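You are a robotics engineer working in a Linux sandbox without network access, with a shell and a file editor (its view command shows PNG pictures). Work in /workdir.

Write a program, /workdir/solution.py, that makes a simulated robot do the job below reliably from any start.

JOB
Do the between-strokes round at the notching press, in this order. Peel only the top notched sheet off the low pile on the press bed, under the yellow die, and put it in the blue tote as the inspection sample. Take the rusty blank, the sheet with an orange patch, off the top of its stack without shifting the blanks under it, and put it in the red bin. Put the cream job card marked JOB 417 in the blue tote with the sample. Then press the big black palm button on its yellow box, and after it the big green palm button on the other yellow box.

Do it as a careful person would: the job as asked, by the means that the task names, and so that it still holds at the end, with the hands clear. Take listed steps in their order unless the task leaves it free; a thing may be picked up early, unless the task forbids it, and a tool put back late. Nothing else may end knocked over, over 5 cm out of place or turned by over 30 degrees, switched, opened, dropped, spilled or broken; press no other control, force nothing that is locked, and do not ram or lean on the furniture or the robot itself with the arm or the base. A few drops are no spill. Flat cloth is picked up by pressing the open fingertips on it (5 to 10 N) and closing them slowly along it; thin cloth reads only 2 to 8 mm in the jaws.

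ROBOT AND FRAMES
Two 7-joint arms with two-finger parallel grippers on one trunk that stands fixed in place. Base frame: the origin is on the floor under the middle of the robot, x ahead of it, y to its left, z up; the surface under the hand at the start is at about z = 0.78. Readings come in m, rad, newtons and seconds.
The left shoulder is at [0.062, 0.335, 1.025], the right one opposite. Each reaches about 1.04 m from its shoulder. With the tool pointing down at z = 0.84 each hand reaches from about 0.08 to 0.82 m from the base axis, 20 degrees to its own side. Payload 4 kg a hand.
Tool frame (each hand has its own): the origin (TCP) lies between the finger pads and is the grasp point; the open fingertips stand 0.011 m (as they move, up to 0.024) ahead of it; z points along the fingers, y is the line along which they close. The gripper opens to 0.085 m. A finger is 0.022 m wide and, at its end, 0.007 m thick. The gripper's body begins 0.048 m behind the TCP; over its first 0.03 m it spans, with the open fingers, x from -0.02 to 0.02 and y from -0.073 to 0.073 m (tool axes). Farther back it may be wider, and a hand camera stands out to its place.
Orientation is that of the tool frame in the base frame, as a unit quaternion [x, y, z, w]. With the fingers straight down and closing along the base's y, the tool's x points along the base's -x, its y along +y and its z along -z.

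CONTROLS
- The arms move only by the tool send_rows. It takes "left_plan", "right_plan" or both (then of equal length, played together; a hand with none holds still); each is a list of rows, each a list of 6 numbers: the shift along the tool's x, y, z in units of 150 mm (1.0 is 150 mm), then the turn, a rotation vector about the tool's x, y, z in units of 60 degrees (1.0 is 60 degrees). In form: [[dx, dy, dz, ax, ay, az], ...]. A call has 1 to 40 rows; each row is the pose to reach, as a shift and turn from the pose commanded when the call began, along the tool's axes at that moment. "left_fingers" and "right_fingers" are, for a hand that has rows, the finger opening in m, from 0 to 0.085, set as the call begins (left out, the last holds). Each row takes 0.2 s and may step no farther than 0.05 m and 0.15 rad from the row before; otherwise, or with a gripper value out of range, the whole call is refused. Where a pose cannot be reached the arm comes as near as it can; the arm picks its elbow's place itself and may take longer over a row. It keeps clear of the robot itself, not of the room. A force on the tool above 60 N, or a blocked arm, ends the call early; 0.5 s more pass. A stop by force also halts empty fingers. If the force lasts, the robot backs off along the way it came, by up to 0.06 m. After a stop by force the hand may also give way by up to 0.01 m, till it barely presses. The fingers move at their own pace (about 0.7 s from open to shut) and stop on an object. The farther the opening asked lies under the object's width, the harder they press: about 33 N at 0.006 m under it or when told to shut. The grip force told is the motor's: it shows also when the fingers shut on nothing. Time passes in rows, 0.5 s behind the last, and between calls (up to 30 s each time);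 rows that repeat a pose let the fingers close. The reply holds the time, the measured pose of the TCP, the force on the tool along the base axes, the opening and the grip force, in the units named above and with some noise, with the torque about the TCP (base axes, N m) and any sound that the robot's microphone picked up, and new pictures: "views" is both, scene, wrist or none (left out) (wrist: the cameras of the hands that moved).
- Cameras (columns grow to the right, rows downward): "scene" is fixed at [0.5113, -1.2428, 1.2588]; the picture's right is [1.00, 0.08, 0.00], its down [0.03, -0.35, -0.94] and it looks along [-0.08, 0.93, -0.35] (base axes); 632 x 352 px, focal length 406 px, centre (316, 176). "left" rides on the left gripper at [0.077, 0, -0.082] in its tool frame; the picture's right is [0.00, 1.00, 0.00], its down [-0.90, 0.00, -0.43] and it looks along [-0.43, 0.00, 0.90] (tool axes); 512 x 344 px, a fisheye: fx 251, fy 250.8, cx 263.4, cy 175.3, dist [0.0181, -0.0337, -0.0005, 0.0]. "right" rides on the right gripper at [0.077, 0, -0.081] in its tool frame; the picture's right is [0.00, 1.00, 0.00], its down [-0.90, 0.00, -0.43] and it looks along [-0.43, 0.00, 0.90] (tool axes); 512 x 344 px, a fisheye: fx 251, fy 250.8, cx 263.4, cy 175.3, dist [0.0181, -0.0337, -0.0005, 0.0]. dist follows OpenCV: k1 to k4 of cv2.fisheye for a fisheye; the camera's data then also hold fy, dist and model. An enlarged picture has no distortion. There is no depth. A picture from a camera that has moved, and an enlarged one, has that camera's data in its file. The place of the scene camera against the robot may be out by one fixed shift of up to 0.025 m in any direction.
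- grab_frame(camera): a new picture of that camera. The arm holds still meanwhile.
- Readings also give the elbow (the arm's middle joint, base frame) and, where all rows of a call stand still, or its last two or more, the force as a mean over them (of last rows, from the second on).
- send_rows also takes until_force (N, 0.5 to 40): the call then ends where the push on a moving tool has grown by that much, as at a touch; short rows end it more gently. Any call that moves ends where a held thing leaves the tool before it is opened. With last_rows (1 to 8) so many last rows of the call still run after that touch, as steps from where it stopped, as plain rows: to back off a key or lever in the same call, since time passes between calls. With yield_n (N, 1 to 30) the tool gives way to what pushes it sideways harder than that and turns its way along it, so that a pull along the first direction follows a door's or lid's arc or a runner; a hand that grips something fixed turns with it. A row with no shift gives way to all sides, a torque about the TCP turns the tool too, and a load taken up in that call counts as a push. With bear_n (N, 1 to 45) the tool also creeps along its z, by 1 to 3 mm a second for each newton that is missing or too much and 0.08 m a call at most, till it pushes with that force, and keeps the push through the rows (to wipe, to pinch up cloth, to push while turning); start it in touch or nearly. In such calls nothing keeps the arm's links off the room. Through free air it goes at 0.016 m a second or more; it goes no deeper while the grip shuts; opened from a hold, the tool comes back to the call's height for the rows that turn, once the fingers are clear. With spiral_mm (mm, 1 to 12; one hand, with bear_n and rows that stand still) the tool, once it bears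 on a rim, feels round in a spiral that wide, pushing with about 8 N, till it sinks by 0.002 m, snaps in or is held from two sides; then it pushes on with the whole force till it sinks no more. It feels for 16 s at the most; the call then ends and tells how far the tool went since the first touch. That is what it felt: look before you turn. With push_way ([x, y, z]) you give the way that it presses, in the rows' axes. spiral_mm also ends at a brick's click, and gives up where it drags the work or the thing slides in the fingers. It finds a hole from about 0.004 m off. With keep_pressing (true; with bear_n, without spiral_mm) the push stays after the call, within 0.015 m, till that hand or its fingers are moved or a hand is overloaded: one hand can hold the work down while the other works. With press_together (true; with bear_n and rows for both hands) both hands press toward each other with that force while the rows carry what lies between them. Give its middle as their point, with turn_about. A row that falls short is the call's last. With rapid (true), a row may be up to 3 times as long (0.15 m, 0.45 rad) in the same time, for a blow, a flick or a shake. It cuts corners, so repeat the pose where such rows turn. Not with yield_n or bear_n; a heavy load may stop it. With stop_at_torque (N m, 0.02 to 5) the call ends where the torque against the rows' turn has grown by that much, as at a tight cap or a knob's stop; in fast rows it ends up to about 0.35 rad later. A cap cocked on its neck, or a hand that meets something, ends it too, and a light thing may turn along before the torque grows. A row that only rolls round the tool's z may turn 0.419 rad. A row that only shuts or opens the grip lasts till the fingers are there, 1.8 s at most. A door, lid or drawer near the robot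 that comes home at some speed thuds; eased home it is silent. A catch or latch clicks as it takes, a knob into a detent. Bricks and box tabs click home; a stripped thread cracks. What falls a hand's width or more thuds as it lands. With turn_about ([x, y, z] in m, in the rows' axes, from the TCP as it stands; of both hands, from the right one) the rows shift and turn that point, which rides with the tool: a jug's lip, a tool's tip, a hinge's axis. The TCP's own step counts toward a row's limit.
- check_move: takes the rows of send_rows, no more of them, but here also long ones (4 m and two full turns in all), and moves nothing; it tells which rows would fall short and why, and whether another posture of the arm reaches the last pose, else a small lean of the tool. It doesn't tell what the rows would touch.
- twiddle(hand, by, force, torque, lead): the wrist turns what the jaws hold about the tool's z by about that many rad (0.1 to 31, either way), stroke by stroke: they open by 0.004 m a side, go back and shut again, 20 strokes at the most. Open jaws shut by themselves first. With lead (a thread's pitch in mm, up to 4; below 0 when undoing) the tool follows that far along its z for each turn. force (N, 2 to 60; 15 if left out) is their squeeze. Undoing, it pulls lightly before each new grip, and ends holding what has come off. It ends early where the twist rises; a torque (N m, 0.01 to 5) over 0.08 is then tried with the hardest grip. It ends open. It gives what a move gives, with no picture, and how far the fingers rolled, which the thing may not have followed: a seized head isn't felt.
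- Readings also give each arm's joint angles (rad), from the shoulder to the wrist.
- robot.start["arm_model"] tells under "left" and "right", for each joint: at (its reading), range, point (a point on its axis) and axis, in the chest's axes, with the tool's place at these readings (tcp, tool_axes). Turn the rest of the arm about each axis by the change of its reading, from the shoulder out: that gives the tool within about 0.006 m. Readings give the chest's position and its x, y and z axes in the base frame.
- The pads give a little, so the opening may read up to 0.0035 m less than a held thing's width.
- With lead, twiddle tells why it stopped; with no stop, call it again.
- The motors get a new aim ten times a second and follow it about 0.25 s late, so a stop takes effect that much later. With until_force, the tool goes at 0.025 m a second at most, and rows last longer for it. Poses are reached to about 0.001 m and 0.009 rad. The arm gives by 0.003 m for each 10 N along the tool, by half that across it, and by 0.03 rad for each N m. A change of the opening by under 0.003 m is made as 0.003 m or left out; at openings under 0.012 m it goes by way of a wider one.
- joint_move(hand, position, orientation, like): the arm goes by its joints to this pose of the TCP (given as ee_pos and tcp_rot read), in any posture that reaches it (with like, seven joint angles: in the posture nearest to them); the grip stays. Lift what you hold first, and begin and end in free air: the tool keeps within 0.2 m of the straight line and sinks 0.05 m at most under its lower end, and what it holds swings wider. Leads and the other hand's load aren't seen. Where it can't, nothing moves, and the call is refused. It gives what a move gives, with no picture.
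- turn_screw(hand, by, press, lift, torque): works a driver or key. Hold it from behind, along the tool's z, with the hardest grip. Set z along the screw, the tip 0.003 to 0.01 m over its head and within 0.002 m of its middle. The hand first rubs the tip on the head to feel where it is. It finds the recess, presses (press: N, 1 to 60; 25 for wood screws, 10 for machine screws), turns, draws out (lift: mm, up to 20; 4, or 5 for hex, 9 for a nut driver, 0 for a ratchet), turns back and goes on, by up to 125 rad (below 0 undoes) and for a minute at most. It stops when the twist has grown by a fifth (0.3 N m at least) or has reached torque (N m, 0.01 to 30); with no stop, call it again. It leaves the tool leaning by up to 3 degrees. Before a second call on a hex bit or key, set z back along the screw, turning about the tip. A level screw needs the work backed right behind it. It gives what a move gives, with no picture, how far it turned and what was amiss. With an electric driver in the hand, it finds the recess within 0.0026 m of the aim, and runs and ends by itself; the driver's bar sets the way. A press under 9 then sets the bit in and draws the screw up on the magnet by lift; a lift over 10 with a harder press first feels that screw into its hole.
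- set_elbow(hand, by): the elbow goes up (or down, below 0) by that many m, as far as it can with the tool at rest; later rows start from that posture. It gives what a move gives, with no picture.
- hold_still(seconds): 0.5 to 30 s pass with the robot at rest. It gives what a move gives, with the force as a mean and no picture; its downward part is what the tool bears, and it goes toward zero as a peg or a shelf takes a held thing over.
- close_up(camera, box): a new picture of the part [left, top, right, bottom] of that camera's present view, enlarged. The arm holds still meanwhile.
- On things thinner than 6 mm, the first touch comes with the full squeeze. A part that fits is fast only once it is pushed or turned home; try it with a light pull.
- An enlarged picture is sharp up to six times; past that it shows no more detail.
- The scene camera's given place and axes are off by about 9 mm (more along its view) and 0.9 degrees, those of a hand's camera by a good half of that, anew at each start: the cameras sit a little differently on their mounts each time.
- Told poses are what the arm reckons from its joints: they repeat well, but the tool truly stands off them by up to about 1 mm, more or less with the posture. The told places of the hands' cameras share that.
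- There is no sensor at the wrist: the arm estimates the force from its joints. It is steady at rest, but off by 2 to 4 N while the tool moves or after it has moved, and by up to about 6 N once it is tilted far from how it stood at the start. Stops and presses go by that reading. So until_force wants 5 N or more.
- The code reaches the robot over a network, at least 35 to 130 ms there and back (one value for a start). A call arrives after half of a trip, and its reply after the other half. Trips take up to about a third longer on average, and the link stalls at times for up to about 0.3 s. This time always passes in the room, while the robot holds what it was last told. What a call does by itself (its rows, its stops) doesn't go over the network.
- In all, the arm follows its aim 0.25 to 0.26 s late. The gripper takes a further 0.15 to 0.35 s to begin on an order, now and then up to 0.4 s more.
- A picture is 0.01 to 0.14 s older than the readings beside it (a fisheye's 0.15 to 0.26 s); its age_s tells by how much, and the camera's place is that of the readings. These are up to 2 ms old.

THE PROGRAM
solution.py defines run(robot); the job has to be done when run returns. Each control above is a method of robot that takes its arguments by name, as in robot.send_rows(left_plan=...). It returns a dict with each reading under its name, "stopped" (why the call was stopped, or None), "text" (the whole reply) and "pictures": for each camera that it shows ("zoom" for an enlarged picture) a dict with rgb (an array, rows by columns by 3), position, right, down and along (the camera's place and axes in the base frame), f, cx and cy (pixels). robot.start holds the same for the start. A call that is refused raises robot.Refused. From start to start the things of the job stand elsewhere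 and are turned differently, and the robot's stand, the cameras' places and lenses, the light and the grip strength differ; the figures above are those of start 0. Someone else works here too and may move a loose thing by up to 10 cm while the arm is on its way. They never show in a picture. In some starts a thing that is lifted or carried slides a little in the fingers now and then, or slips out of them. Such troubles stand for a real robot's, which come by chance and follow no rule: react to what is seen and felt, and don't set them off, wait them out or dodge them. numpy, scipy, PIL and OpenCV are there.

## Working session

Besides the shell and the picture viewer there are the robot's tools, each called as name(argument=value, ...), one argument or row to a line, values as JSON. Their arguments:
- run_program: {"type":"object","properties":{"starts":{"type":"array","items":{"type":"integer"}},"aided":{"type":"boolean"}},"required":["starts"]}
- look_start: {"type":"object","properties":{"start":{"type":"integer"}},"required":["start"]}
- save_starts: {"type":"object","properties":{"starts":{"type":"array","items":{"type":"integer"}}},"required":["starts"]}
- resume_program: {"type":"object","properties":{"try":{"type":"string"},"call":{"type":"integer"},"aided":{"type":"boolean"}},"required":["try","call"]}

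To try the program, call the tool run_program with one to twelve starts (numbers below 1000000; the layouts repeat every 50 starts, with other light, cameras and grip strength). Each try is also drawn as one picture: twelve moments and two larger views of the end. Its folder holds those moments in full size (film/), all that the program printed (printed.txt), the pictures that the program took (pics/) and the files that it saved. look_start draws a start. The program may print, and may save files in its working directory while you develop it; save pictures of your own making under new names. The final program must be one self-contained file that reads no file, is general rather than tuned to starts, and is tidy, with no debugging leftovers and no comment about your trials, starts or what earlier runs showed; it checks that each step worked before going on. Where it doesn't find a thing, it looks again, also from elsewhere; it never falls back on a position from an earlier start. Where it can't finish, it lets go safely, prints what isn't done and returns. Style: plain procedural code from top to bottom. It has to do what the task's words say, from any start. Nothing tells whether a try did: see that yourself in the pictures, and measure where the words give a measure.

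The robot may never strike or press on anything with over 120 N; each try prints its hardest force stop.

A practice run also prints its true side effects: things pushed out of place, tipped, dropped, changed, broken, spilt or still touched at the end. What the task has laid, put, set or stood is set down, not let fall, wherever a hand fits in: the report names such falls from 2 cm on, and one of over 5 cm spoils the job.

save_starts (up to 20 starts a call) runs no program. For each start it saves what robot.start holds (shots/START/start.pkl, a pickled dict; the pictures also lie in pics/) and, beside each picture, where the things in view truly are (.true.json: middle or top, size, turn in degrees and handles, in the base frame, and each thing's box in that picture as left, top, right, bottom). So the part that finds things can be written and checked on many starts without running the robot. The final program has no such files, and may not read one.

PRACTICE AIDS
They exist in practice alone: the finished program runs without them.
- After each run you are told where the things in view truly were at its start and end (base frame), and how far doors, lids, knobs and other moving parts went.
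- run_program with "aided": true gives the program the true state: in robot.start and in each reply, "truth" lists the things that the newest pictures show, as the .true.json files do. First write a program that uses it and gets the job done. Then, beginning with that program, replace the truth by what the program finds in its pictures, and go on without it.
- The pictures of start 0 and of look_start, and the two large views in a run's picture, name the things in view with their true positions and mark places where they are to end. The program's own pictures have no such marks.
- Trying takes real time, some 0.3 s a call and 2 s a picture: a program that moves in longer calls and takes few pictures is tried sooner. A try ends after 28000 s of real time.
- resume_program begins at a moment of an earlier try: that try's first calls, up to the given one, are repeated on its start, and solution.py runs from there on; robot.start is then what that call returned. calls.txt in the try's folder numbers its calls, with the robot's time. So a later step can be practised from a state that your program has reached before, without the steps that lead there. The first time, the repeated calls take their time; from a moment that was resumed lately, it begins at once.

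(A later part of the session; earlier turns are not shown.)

View /workdir/runs/095_start1100/film.png

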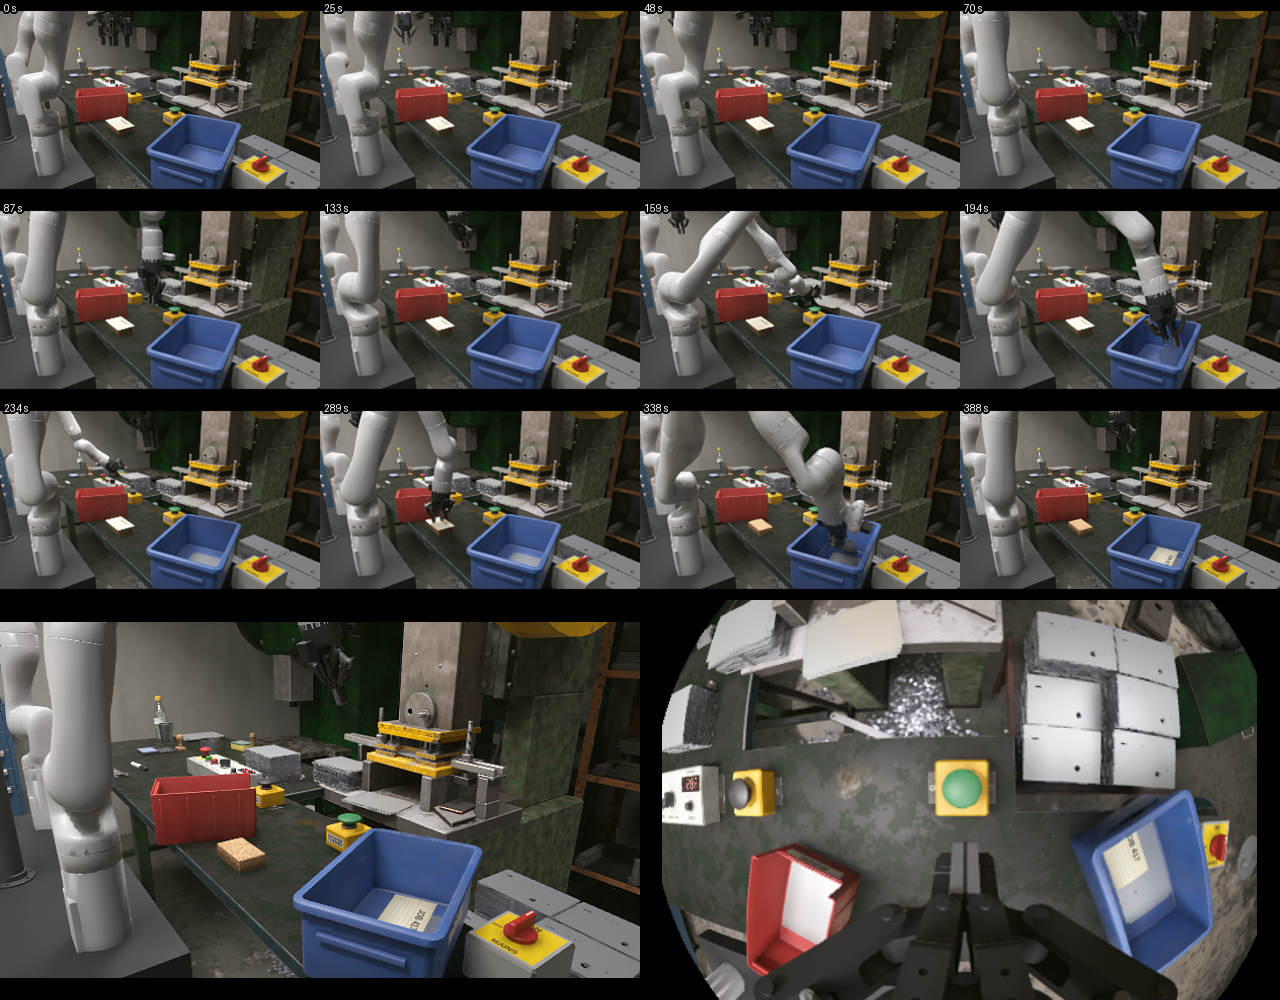

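View /workdir/runs/095_start1095/film.png

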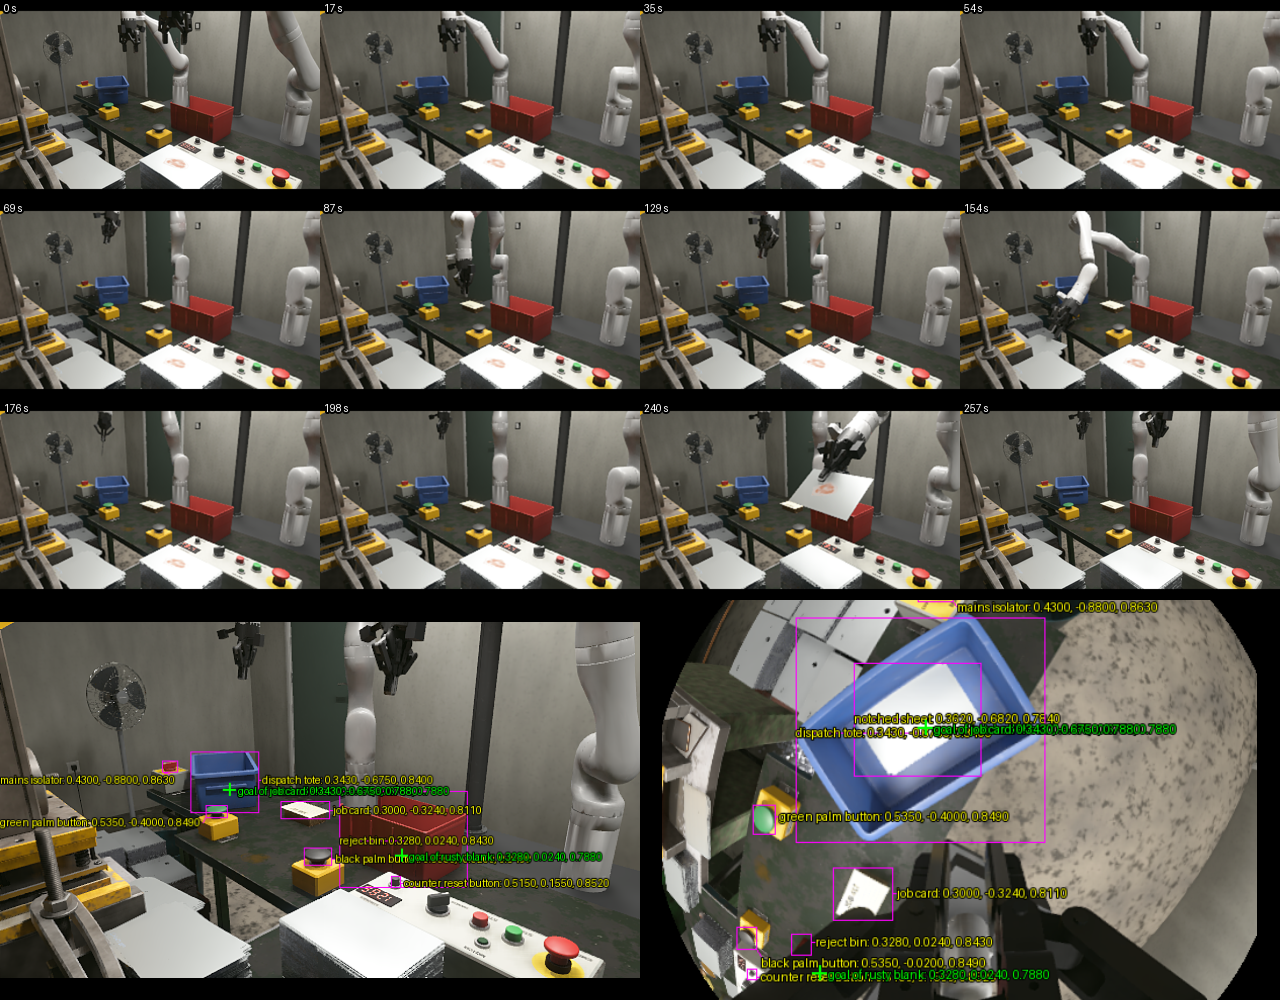

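```bash
cd /workdir; wc -l src/*.py; cat src/p1.py
```

```text
  429 src/p1.py
   24 src/p2_truth.py
  137 src/p2a.py
  331 src/p2b.py
  559 src/p3.py
   41 src/shim.py
   25 src/t1.py
    7 src/t10.py
   30 src/t11.py
   17 src/t12.py
    6 src/t13.py
   22 src/t14.py
   19 src/t15.py
   20 src/t15b.py
   20 src/t15s.py
   11 src/t16.py
   10 src/t2.py
   21 src/t3.py
   27 src/t4.py
   38 src/t4x.py
   16 src/t5.py
   18 src/t6.py
   22 src/t7.py
   21 src/t8.py
   23 src/t9.py
 1894 total
"""The between-strokes round at the notching press.

Each flat thing is slid part way off its support, pinched by its faces, tilted up
about its far edge and set down in its box. Then the two palm buttons are pressed.
Lengths are in metres and angles in degrees; a pose is (position, rotation matrix).
"""
import functools
import itertools

import cv2
import numpy as np
from scipy.ndimage import minimum_filter
from scipy.optimize import least_squares
from scipy.spatial.transform import Rotation

UP = np.array([0.0, 0.0, 1.0])
SIDE = {"left": 1, "right": -1}
NEAR, FAR, BOTH = (1, 0), (0, 1), (1, 1)
DIRECTIONS = np.array([np.cos(np.arange(72) * np.pi / 36), np.sin(np.arange(72) * np.pi / 36)])
BENCH = 0.78
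TRAVEL_HEIGHT = 1.13
BUTTON_TOP = 0.857
BENCH_EDGE = 0.081  # the far one, along x from the black palm button
JAW_PLAY = 0.008

# The flat things. top: the height where it lies. edges: the headings to come from.
# standoff, lean, spread: the hand's distance from the edge, pitch and opening as it looks and slides.
# spot, press, slide, lag: where and how hard the fingertips bear, how far they draw it, and how far it lags.
# leeway: how far it may then lie to one side.
# depth, pitches, preload: reach of the pads over the edge, their slopes, their first push.
# hold: their reach as it is carried.
# thickest: the most that one alone reads in the jaws. least: the poorest fit that counts as found.
STEEL = dict(size=(0.185, 0.12), edges=(0,), standoff=0.076, lean=55, spread=0.085, spot=-0.003, press=7,
             lag=0.003, leeway=0.008, depth=0.033, pitches=(37, 40, 43, 46, 49), preload=0.009,
             hold=0.033, thickest=0.0012)
SHEET = dict(STEEL, name="notched sheet", top=0.787, spot=-0.005, slide=0.045, hands=("right", "left"), least=0.3)
BLANK = dict(STEEL, name="rusty blank", top=0.8805, slide=0.040, hands=("left",), least=0.48)
CARD = dict(name="job card", size=(0.127, 0.076), top=0.812, edges=(0, 90, 180, 270), hands=("right", "left"),
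            standoff=0.047, lean=70, spread=0.03, spot=0.008, press=5, slide=0.017, lag=0, leeway=0.008,
            depth=0.021, pitches=(46, 50), preload=0.002, hold=0.035, thickest=0.005,
            colour="white", bottom=0.81, foot=(0.127, 0.076), rounding=0.002, least=0.75)

# The boxes: outer size at the top and at the foot, corner radius, and inner mouth and floor.
TOTE = dict(name="blue tote", colour="blue", top=0.90, bottom=BENCH, size=(0.299, 0.199), foot=(0.275, 0.175),
            rounding=0.018, least=0.45, mouth=(0.272, 0.173), floor=(0.27, 0.166))
BIN = dict(name="red bin", colour="red", top=0.905, bottom=BENCH, size=(0.235, 0.15), foot=(0.225, 0.14),
           rounding=0.004, least=0.5, mouth=(0.22, 0.141), floor=(0.22, 0.136))
BUTTON_BOX = dict(name="button box", colour="yellow", top=0.835, bottom=BENCH, size=(0.075, 0.075),
                  foot=(0.075, 0.075), rounding=0.006, least=0.5)
CORK = dict(name="cork block", colour="tan", top=0.81, bottom=BENCH, size=(0.11, 0.062), foot=(0.11, 0.062),
            rounding=0.002, least=0.55)

# Fixed furniture to keep off, as x and y spans from the black palm button and a z span.
FURNITURE = [
    ((-0.05, 0.05), (0.14, 0.50), (BENCH, 0.84)),    # control box
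    ((-0.032, -0.008), (0.163, 0.187), (0.84, 0.857)),  # reset button
    ((-0.023, 0.013), (0.252, 0.288), (0.84, 0.871)),  # mode selector
    ((-0.03, 0.0), (0.32, 0.40), (0.84, 0.857)),     # stop and start buttons
    ((-0.025, 0.025), (0.425, 0.475), (0.84, 0.885)),  # emergency stop
    ((-0.15, -0.06), (-0.91, -0.81), (BENCH, 0.88)),  # mains isolator
    ((0.331, 0.8), (-0.45, 0.05), (0.877, 1.7)),     # die and ram
    ((0.22, 0.8), (-0.7, -0.35), (1.2, 2.0)),        # flywheel
    ((-0.05, 0.09), (0.8, 0.96), (BENCH, 1.05)),     # bottle
]
# The robot's own arm columns and mast, in the base frame.
COLUMNS = [((0.0, 0.12), (0.27, 0.39), (0.7, 1.1)), ((0.0, 0.12), (-0.39, -0.27), (0.7, 1.1)),
           ((-0.10, -0.02), (-0.04, 0.04), (0.7, 1.6))]

# Where a hand looks over the bench from: x, y to its own side, z, heading and pitch.
OUTLOOKS = [(0.47, 0.22, 1.17, 0, 62), (0.44, 0.52, 1.17, 0, 72), (0.32, 0.05, 1.17, 0, 80),
            (0.32, 0.32, 1.17, 0, 80), (0.32, 0.60, 1.17, 0, 80), (0.42, 0.30, 1.14, 90, 80),
            (0.42, 0.42, 1.14, -80, 80), (0.34, 0.40, 1.20, 0, 60)]

state = {}   # the robot, its last reply and the hand cameras' mounts
places = {}  # name -> (position, heading of the long side) as last seen


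# ---------------------------------------------------------------- geometry

def heading(angle):
    return np.array([np.cos(np.radians(angle)), np.sin(np.radians(angle)), 0.0 * angle])


def least_turn(angle):
    """The smallest turn that leaves a rectangle lying as this one does."""
    return (angle + 90) % 180 - 90


def turned(axis, angle):
    return Rotation.from_rotvec(np.multiply(axis, np.radians(angle))).as_matrix()


def tilted(angle, tilt):
    """Axes (ahead, left, normal) of a plane that slopes down towards a heading."""
    return turned(UP, angle) @ turned([0, 1, 0], tilt)


def camera_up(angle, pitch):
    """Tool rotation that points along a heading, pitched down, with the camera on top."""
    return tilted(angle, pitch) @ np.array([[0, 0, 1], [0, -1, 0], [1, 0, 0]])


def tip_ahead(opening):
    """How far the fingertips stand ahead of the TCP at this opening."""
    return np.sqrt(0.0575 ** 2 - (opening / 2 - 0.0056) ** 2) - 0.033


def raised(pose, height):
    return pose[0] + height * UP, pose[1]


def between(start, stops, step, turn):
    """Poses from start through the stops, at most step (m) and turn (rad) apart."""
    poses = []
    for (p, a), (q, b) in zip([start] + stops, stops):
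        twist = Rotation.from_matrix(a.T @ b).as_rotvec()
        count = int(np.ceil(max(np.linalg.norm(q - p) / step, np.linalg.norm(twist) / turn, 1)))
        for share in np.arange(1, count + 1) / count:
            poses.append((p + (q - p) * share, a @ Rotation.from_rotvec(twist * share).as_matrix()))
    return poses


# ---------------------------------------------------------------- clearance

def hand_balls(opening):
    """Spheres (x, y, z, radius) in the tool frame that cover the hand and wrist."""
    tip, bend = tip_ahead(opening), 0.8 * (1 - opening / 0.085)
    link = np.array([opening / 2 + 0.0245, tip - 0.051])
    knuckle = np.array([0.0306 + 0.0315 * np.cos(bend) + 0.0038 * np.sin(bend),
                        -0.0835 + 0.0315 * np.sin(bend) - 0.0038 * np.cos(bend)])
    balls = [(0, 0, z, 0.04) for z in (-0.09, -0.115, -0.14)]
    balls += [(0, 0, z, 0.047) for z in (-0.18, -0.22, -0.26, -0.31)]
    balls += [(0.082, 0, -0.088, 0.024), (-0.048, 0, -0.09, 0.026),
              (0.06, 0.027, -0.152, 0.024), (0.06, -0.027, -0.152, 0.024)]
    for sx, sy in itertools.product((-1, 1), repeat=2):
        balls += [(sx * 0.007, sy * (opening / 2 + 0.004), tip - back, 0.004) for back in (0.004, 0.018, 0.033)]
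        balls += [(sx * 0.011, sy * y, z, 0.009) for y, z in (link, (link + knuckle) / 2, knuckle)]
    return np.array(balls)


def fixtures(target):
    """Blocks (origin, heading, spans) for the robot's stand, the furniture and the buttons, but not the target."""
    blocks = [(np.zeros(3), 0, spans) for spans in COLUMNS]
    if "black" in places:
        bench = [((-0.32, BENCH_EDGE), (-1.2, 1.0), (0.70, BENCH))] * (target != "bench")
        blocks += [(places["black"][0] * [1, 1, 0], 0, spans) for spans in FURNITURE + bench]
    for colour in {"black", "green"} & set(places) - {target}:
        blocks.append((places[colour][0] * [1, 1, 0], 0, ((-0.04, 0.04), (-0.04, 0.04), (BENCH, BUTTON_TOP))))
        blocks.append((places[colour][0] * [1, 1, 0], 0, ((-0.02, 0.02), (-0.055, 0.055), (BENCH, BENCH + 0.015))))
    return blocks


def uprights(thing, parts):
    """Blocks of a loose thing's height over these x and y spans of it; none if it has not been found."""
    if thing["name"] not in places:
        return []
    at, angle = places[thing["name"]]
    return [(at * [1, 1, 0], angle, (*part, (BENCH, thing["top"]))) for part in parts]


def footprint(thing):
    return uprights(thing, [[(-side / 2, side / 2) for side in thing["foot"]]])


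def walls(box):
    (a, b), (c, d) = np.divide(box["mouth"], 2), np.divide(box["size"], 2)
    return uprights(box, [((a, c), (-d, d)), ((-c, -a), (-d, d)), ((-c, c), (b, d)), ((-c, c), (-d, -b))])


def distances(points, blocks):
    """How far each point lies outside the nearest of the blocks; below zero inside one."""
    nearest = 1.0
    for origin, angle, spans in blocks:
        low, high = np.transpose(spans)
        local = (points - origin) @ turned(UP, angle)
        outside = np.maximum(low - local, local - high)
        distance = np.linalg.norm(np.maximum(outside, 0), axis=-1) + np.minimum(outside.max(axis=-1), 0)
        nearest = np.minimum(nearest, distance)
    return nearest


def clearance(poses, opening, loaded=False, target=None):
    """Smallest gap between the hand at these poses, loaded or not, and any obstacle but its target."""
    balls = np.vstack([hand_balls(opening)] + [(0, 0, 0.04, 0.13)] * loaded)
    points = np.array([p + balls[:, :3] @ rotation.T for p, rotation in poses])
    return (distances(points, fixtures(target) + footprint(CORK) + walls(TOTE) + walls(BIN)) - balls[:, 3]).min()


def crowding(gap):
    """Cost of passing an obstacle this closely."""
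    return np.inf if gap < 0.003 else 100 * max(0.012 - gap, 0)


# ---------------------------------------------------------------- arm model

def forward(hand, joints):
    """Tool positions and rotations, joint points and joint axes for a batch of postures."""
    model = state["robot"].start["arm_model"][hand]
    rotation = np.tile(np.eye(3), (len(joints), 1, 1))
    shift = np.tile(state["robot"].start["chest position"], (len(joints), 1))
    points, axes = [], []
    for i, (axis, point) in enumerate(zip(np.array(model["axis"]), np.array(model["point"]))):
        points.append(rotation @ point + shift)
        axes.append(rotation @ axis)
        step = Rotation.from_rotvec(np.outer(joints[:, i] - model["at"][i], axis)).as_matrix()
        shift = shift + np.einsum("nij,nj->ni", rotation, point - step @ point)
        rotation = rotation @ step
    return (rotation @ model["tcp"] + shift, rotation @ np.transpose(model["tool_axes"]),
            np.stack(points, 1), np.stack(axes, 1))


def joint_limits(hand):
    return np.transpose(state["robot"].start["arm_model"][hand]["range"])


def inverse(hand, joints, pose, rounds):
    """Damped least squares from a batch of postures to a pose; also tells which arrived."""
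    for _ in range(rounds):
        tcp, rotation, points, axes = forward(hand, joints)
        twist = Rotation.from_matrix(pose[1] @ rotation.transpose(0, 2, 1)).as_rotvec()
        error = np.hstack([pose[0] - tcp, 0.3 * twist])
        rates = np.concatenate([np.cross(axes, tcp[:, None] - points), 0.3 * axes], axis=2)
        step = rates @ np.linalg.solve(rates.transpose(0, 2, 1) @ rates + 1e-3 * np.eye(6), error[..., None])
        step = step[..., 0] / np.maximum(1, 2 * np.abs(step).max(axis=1))
        joints = np.clip(joints + step, *joint_limits(hand))
    return joints, np.linalg.norm(error, axis=1) < 0.002


def strain(hand, joints):
    """Cost of postures near joint limits, twisted, with a straight wrist or a low or inward elbow."""
    low, high = joint_limits(hand)
    room = np.minimum(joints - low, high - joints) * [1, 1, 1, 2, 1, 1, 1]
    elbow = forward(hand, joints)[2][:, 3]
    return (10 * (np.maximum(0.5 - room, 0) ** 2).sum(axis=1) + 2 * np.maximum(0.4 - np.abs(joints[:, 5]), 0)
            + 10 * np.maximum(1.27 - elbow[:, 2], 0) + 5 * np.maximum(0.2 - SIDE[hand] * elbow[:, 1], 0)
            + 10 * np.maximum(-0.05 - elbow[:, 0], 0) + 0.8 * joints[:, 2] ** 2)


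def postures(hand, poses):
    """(cost, joints) at the first pose from which the other poses can be followed, cheapest first."""
    now = posture(hand)
    seeds = np.random.default_rng(0).uniform([-1.5, 0, -1, 0.6, -1, 0.5, -3], [1.5, 1, 1, 2, 1, 1.8, 3], (50, 7))
    first, arrived = inverse(hand, np.vstack([now, seeds]), poses[0], 25)
    first = joints = first[arrived]
    if not len(first):
        return []
    cost = strain(hand, first) + 1.5 * (first[:, 5] < 0)
    for stop in between(poses[0], poses[1:], 0.08, 0.35):
        joints, arrived = inverse(hand, joints, stop, 4)
        cost = np.where(arrived, np.maximum(cost, strain(hand, joints)), np.inf)
    cost += 0.1 * np.linalg.norm(first - now, axis=1)
    return [(cost[i], first[i]) for i in np.argsort(cost) if np.isfinite(cost[i])]


# ---------------------------------------------------------------- motion

def call(control, **arguments):
    """Use a control; readings that its reply lacks are kept from the one before."""
    state["reply"] = {**state["reply"], **getattr(state["robot"], control)(**arguments)}
    return state["reply"]


def tool(hand):
    reply = state["reply"]
    return np.array(reply[hand + "_ee_pos"]), Rotation.from_quat(reply[hand + "_tcp_rot"]).as_matrix()


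def posture(hand):
    return np.array(state["reply"][hand + "_joint angles"])


def opening(hand):
    return state["reply"][hand + "_width"]


def holding(hand):
    return 0.0003 < opening(hand) < 0.005


def as_rows(start, poses):
    origin, axes = start
    return [np.r_[axes.T @ (p - origin) / 0.15,
                  Rotation.from_matrix(axes.T @ rotation).as_rotvec(degrees=True) / 60].tolist()
            for p, rotation in poses]


def send(hand, stops, step=0.035, settle=1, fingers=None, start=None, **options):
    """Send rows through the stops; start is the commanded pose if the arm is held off it.

    Returns why the robot stopped early, or None.
    """
    start = start or tool(hand)
    poses = between(start, stops, step, 0.11) + [stops[-1]] * settle
    if fingers is not None:
        options[hand + "_fingers"] = float(fingers)
    while poses:
        batch, poses = poses[:26], poses[26:]
        stopped = call("send_rows", **{hand + "_plan": as_rows(start, batch)}, **options)["stopped"]
        if stopped:
            return stopped
        start = batch[-1]
    return None


def move(hand, stops, **options):
    """Move through free air and make sure of arriving."""
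    empty = not holding(hand)
    stopped = send(hand, stops, **options)
    if empty and "left the tool" in (stopped or ""):  # what had slipped still leant on the fingers
        stopped = send(hand, stops, **options)
    if not stopped and np.linalg.norm(tool(hand)[0] - stops[-1][0]) > 0.0015:
        stopped = send(hand, stops[-1:])
    if stopped or np.linalg.norm(tool(hand)[0] - stops[-1][0]) > 0.006:
        raise RuntimeError(f"the {hand} hand did not arrive ({stopped or 'out of reach'})")


def lower(hand, pose, above, below):
    """Go down slowly until a touch near the pose, or to so far below it; tells the height over the pose."""
    for _ in range(3):
        send(hand, [raised(pose, -below)], step=0.002, settle=0, until_force=5)
        height = tool(hand)[0][2] - pose[0][2]
        if height < above:
            return height
    raise RuntimeError(f"the {hand} hand met something on its way down")


def touch(hand, pose, above, below):
    """Go down to a touch that must come near the pose; tells the height over the pose."""
    height = lower(hand, pose, above, below + 0.008)
    if height < -below:
        raise RuntimeError(f"the {hand} hand felt no touch where it should")
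    return height


def pose_of(hand, joints):
    tcp, rotation, _, _ = forward(hand, joints[None])
    return tcp[0], rotation[0]


def joints_to(hand, joints, halvings=3):
    """Go to a posture; a move that the robot refuses is made in halves."""
    at, rotation = pose_of(hand, joints)
    try:
        stopped = call("joint_move", hand=hand, position=at.tolist(), like=joints.tolist(),
                       orientation=Rotation.from_matrix(rotation).as_quat().tolist())["stopped"]
    except state["robot"].Refused as refusal:
        if not halvings:
            raise RuntimeError(f"the {hand} arm's move was refused ({refusal})") from None
        joints_to(hand, (joints + posture(hand)) / 2, halvings - 1)
        joints_to(hand, joints, halvings - 1)
    else:
        if stopped:
            raise RuntimeError(f"the {hand} arm was stopped on its way ({stopped})")


def can_swing(hand, start, end):
    """Whether the hand stays high and clear on the straight way between two postures."""
    tcp, rotation, _, _ = forward(hand, np.linspace(start, end, 20)[1:])
    return (tcp[:, 2].min() > 1.05 and rotation[:, 2, 2].max() < 0.2
            and clearance(list(zip(tcp, rotation)), 0.085, holding(hand)) > 0.02)


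def route(hand, poses):
    """Postures, if any, that lead to the first pose and suit the others; the fewest if the hand is loaded.

    Where the straight way is blocked, the wrist is turned over at the resting place.
    """
    now = posture(hand)
    rest = postures(hand, [rest_pose(hand)])[0][1]
    ways = [(cost + count * (1.5 if holding(hand) else 0.2), [now, *stops, goal])
            for (cost, goal), count in itertools.product(postures(hand, poses), range(4))
            for stops in itertools.combinations([np.r_[rest[:4], now[4:]], rest, np.r_[rest[:4], goal[4:]]], count)]
    for _, way in sorted(ways, key=lambda way: way[0]):
        if all(can_swing(hand, start, end) for start, end in zip(way, way[1:])):
            return way[1:]
    return []


def travel(hand, poses):
    """Rise, and go by the joints to the first pose, in a posture that suits the others as well."""
    rise(hand)
    way = route(hand, poses)
    if not way:
        raise RuntimeError(f"the {hand} arm found no way to its work")
    for joints in way:
        joints_to(hand, joints)


def rest_pose(hand):
    return np.array([0.25, 0.66 * SIDE[hand], 1.18]), camera_up(60 * SIDE[hand], 80)


def overhead(hand, pose):
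    """The pose at travelling height, over the bench and leaning as the arm finds easy."""
    at = np.array([min(pose[0][0], 0.45 if holding(hand) else 0.55), pose[0][1], TRAVEL_HEIGHT])
    easy = 0.8 * (at - [0.06, 0.33 * SIDE[hand], TRAVEL_HEIGHT]) - UP
    return at, Rotation.align_vectors([easy], [pose[1][:, 2]])[0].as_matrix() @ pose[1]


def glide(hand, stops, goal):
    """Go through the stops by the joints, easing into the goal, which is a posture for the last stop."""
    poses, joints = between(tool(hand), stops, 0.25, 1), posture(hand)
    for remaining, pose in zip(range(len(poses), 0, -1), poses):
        joints = inverse(hand, joints[None] + (goal - joints) / remaining, pose, 15)[0][0]
        joints_to(hand, joints)


def rise(hand, back=0):
    """Take the hand up to travelling height: first clear of its work, then over the bench."""
    now, (roll, bend) = tool(hand), posture(hand)[4:6]
    if now[0][2] < TRAVEL_HEIGHT - 0.02:
        clear = now[0] + back + 0.05 * UP, now[1]
        high = raised(clear, np.clip(TRAVEL_HEIGHT - clear[0][2], 0, 0.11))
        stops = [raised(now, 0.02), clear, high, overhead(hand, high)]
        # Rows that straighten the wrist may turn it over, and turning it back would swing a load far out.
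        straightens = abs(bend) < 0.8 and bend * np.cos(roll) < 0.1
        goals = postures(hand, stops[-1:]) if straightens and holding(hand) else []
        move(hand, stops[:2] if goals else stops)
        if goals:
            glide(hand, stops[2:], goals[0][1])


def use_only(hand):
    """Put the other arm to rest."""
    other = "left" if hand == "right" else "right"
    if np.linalg.norm(tool(other)[0] - rest_pose(other)[0]) > 0.03:
        travel(other, [rest_pose(other)])
```

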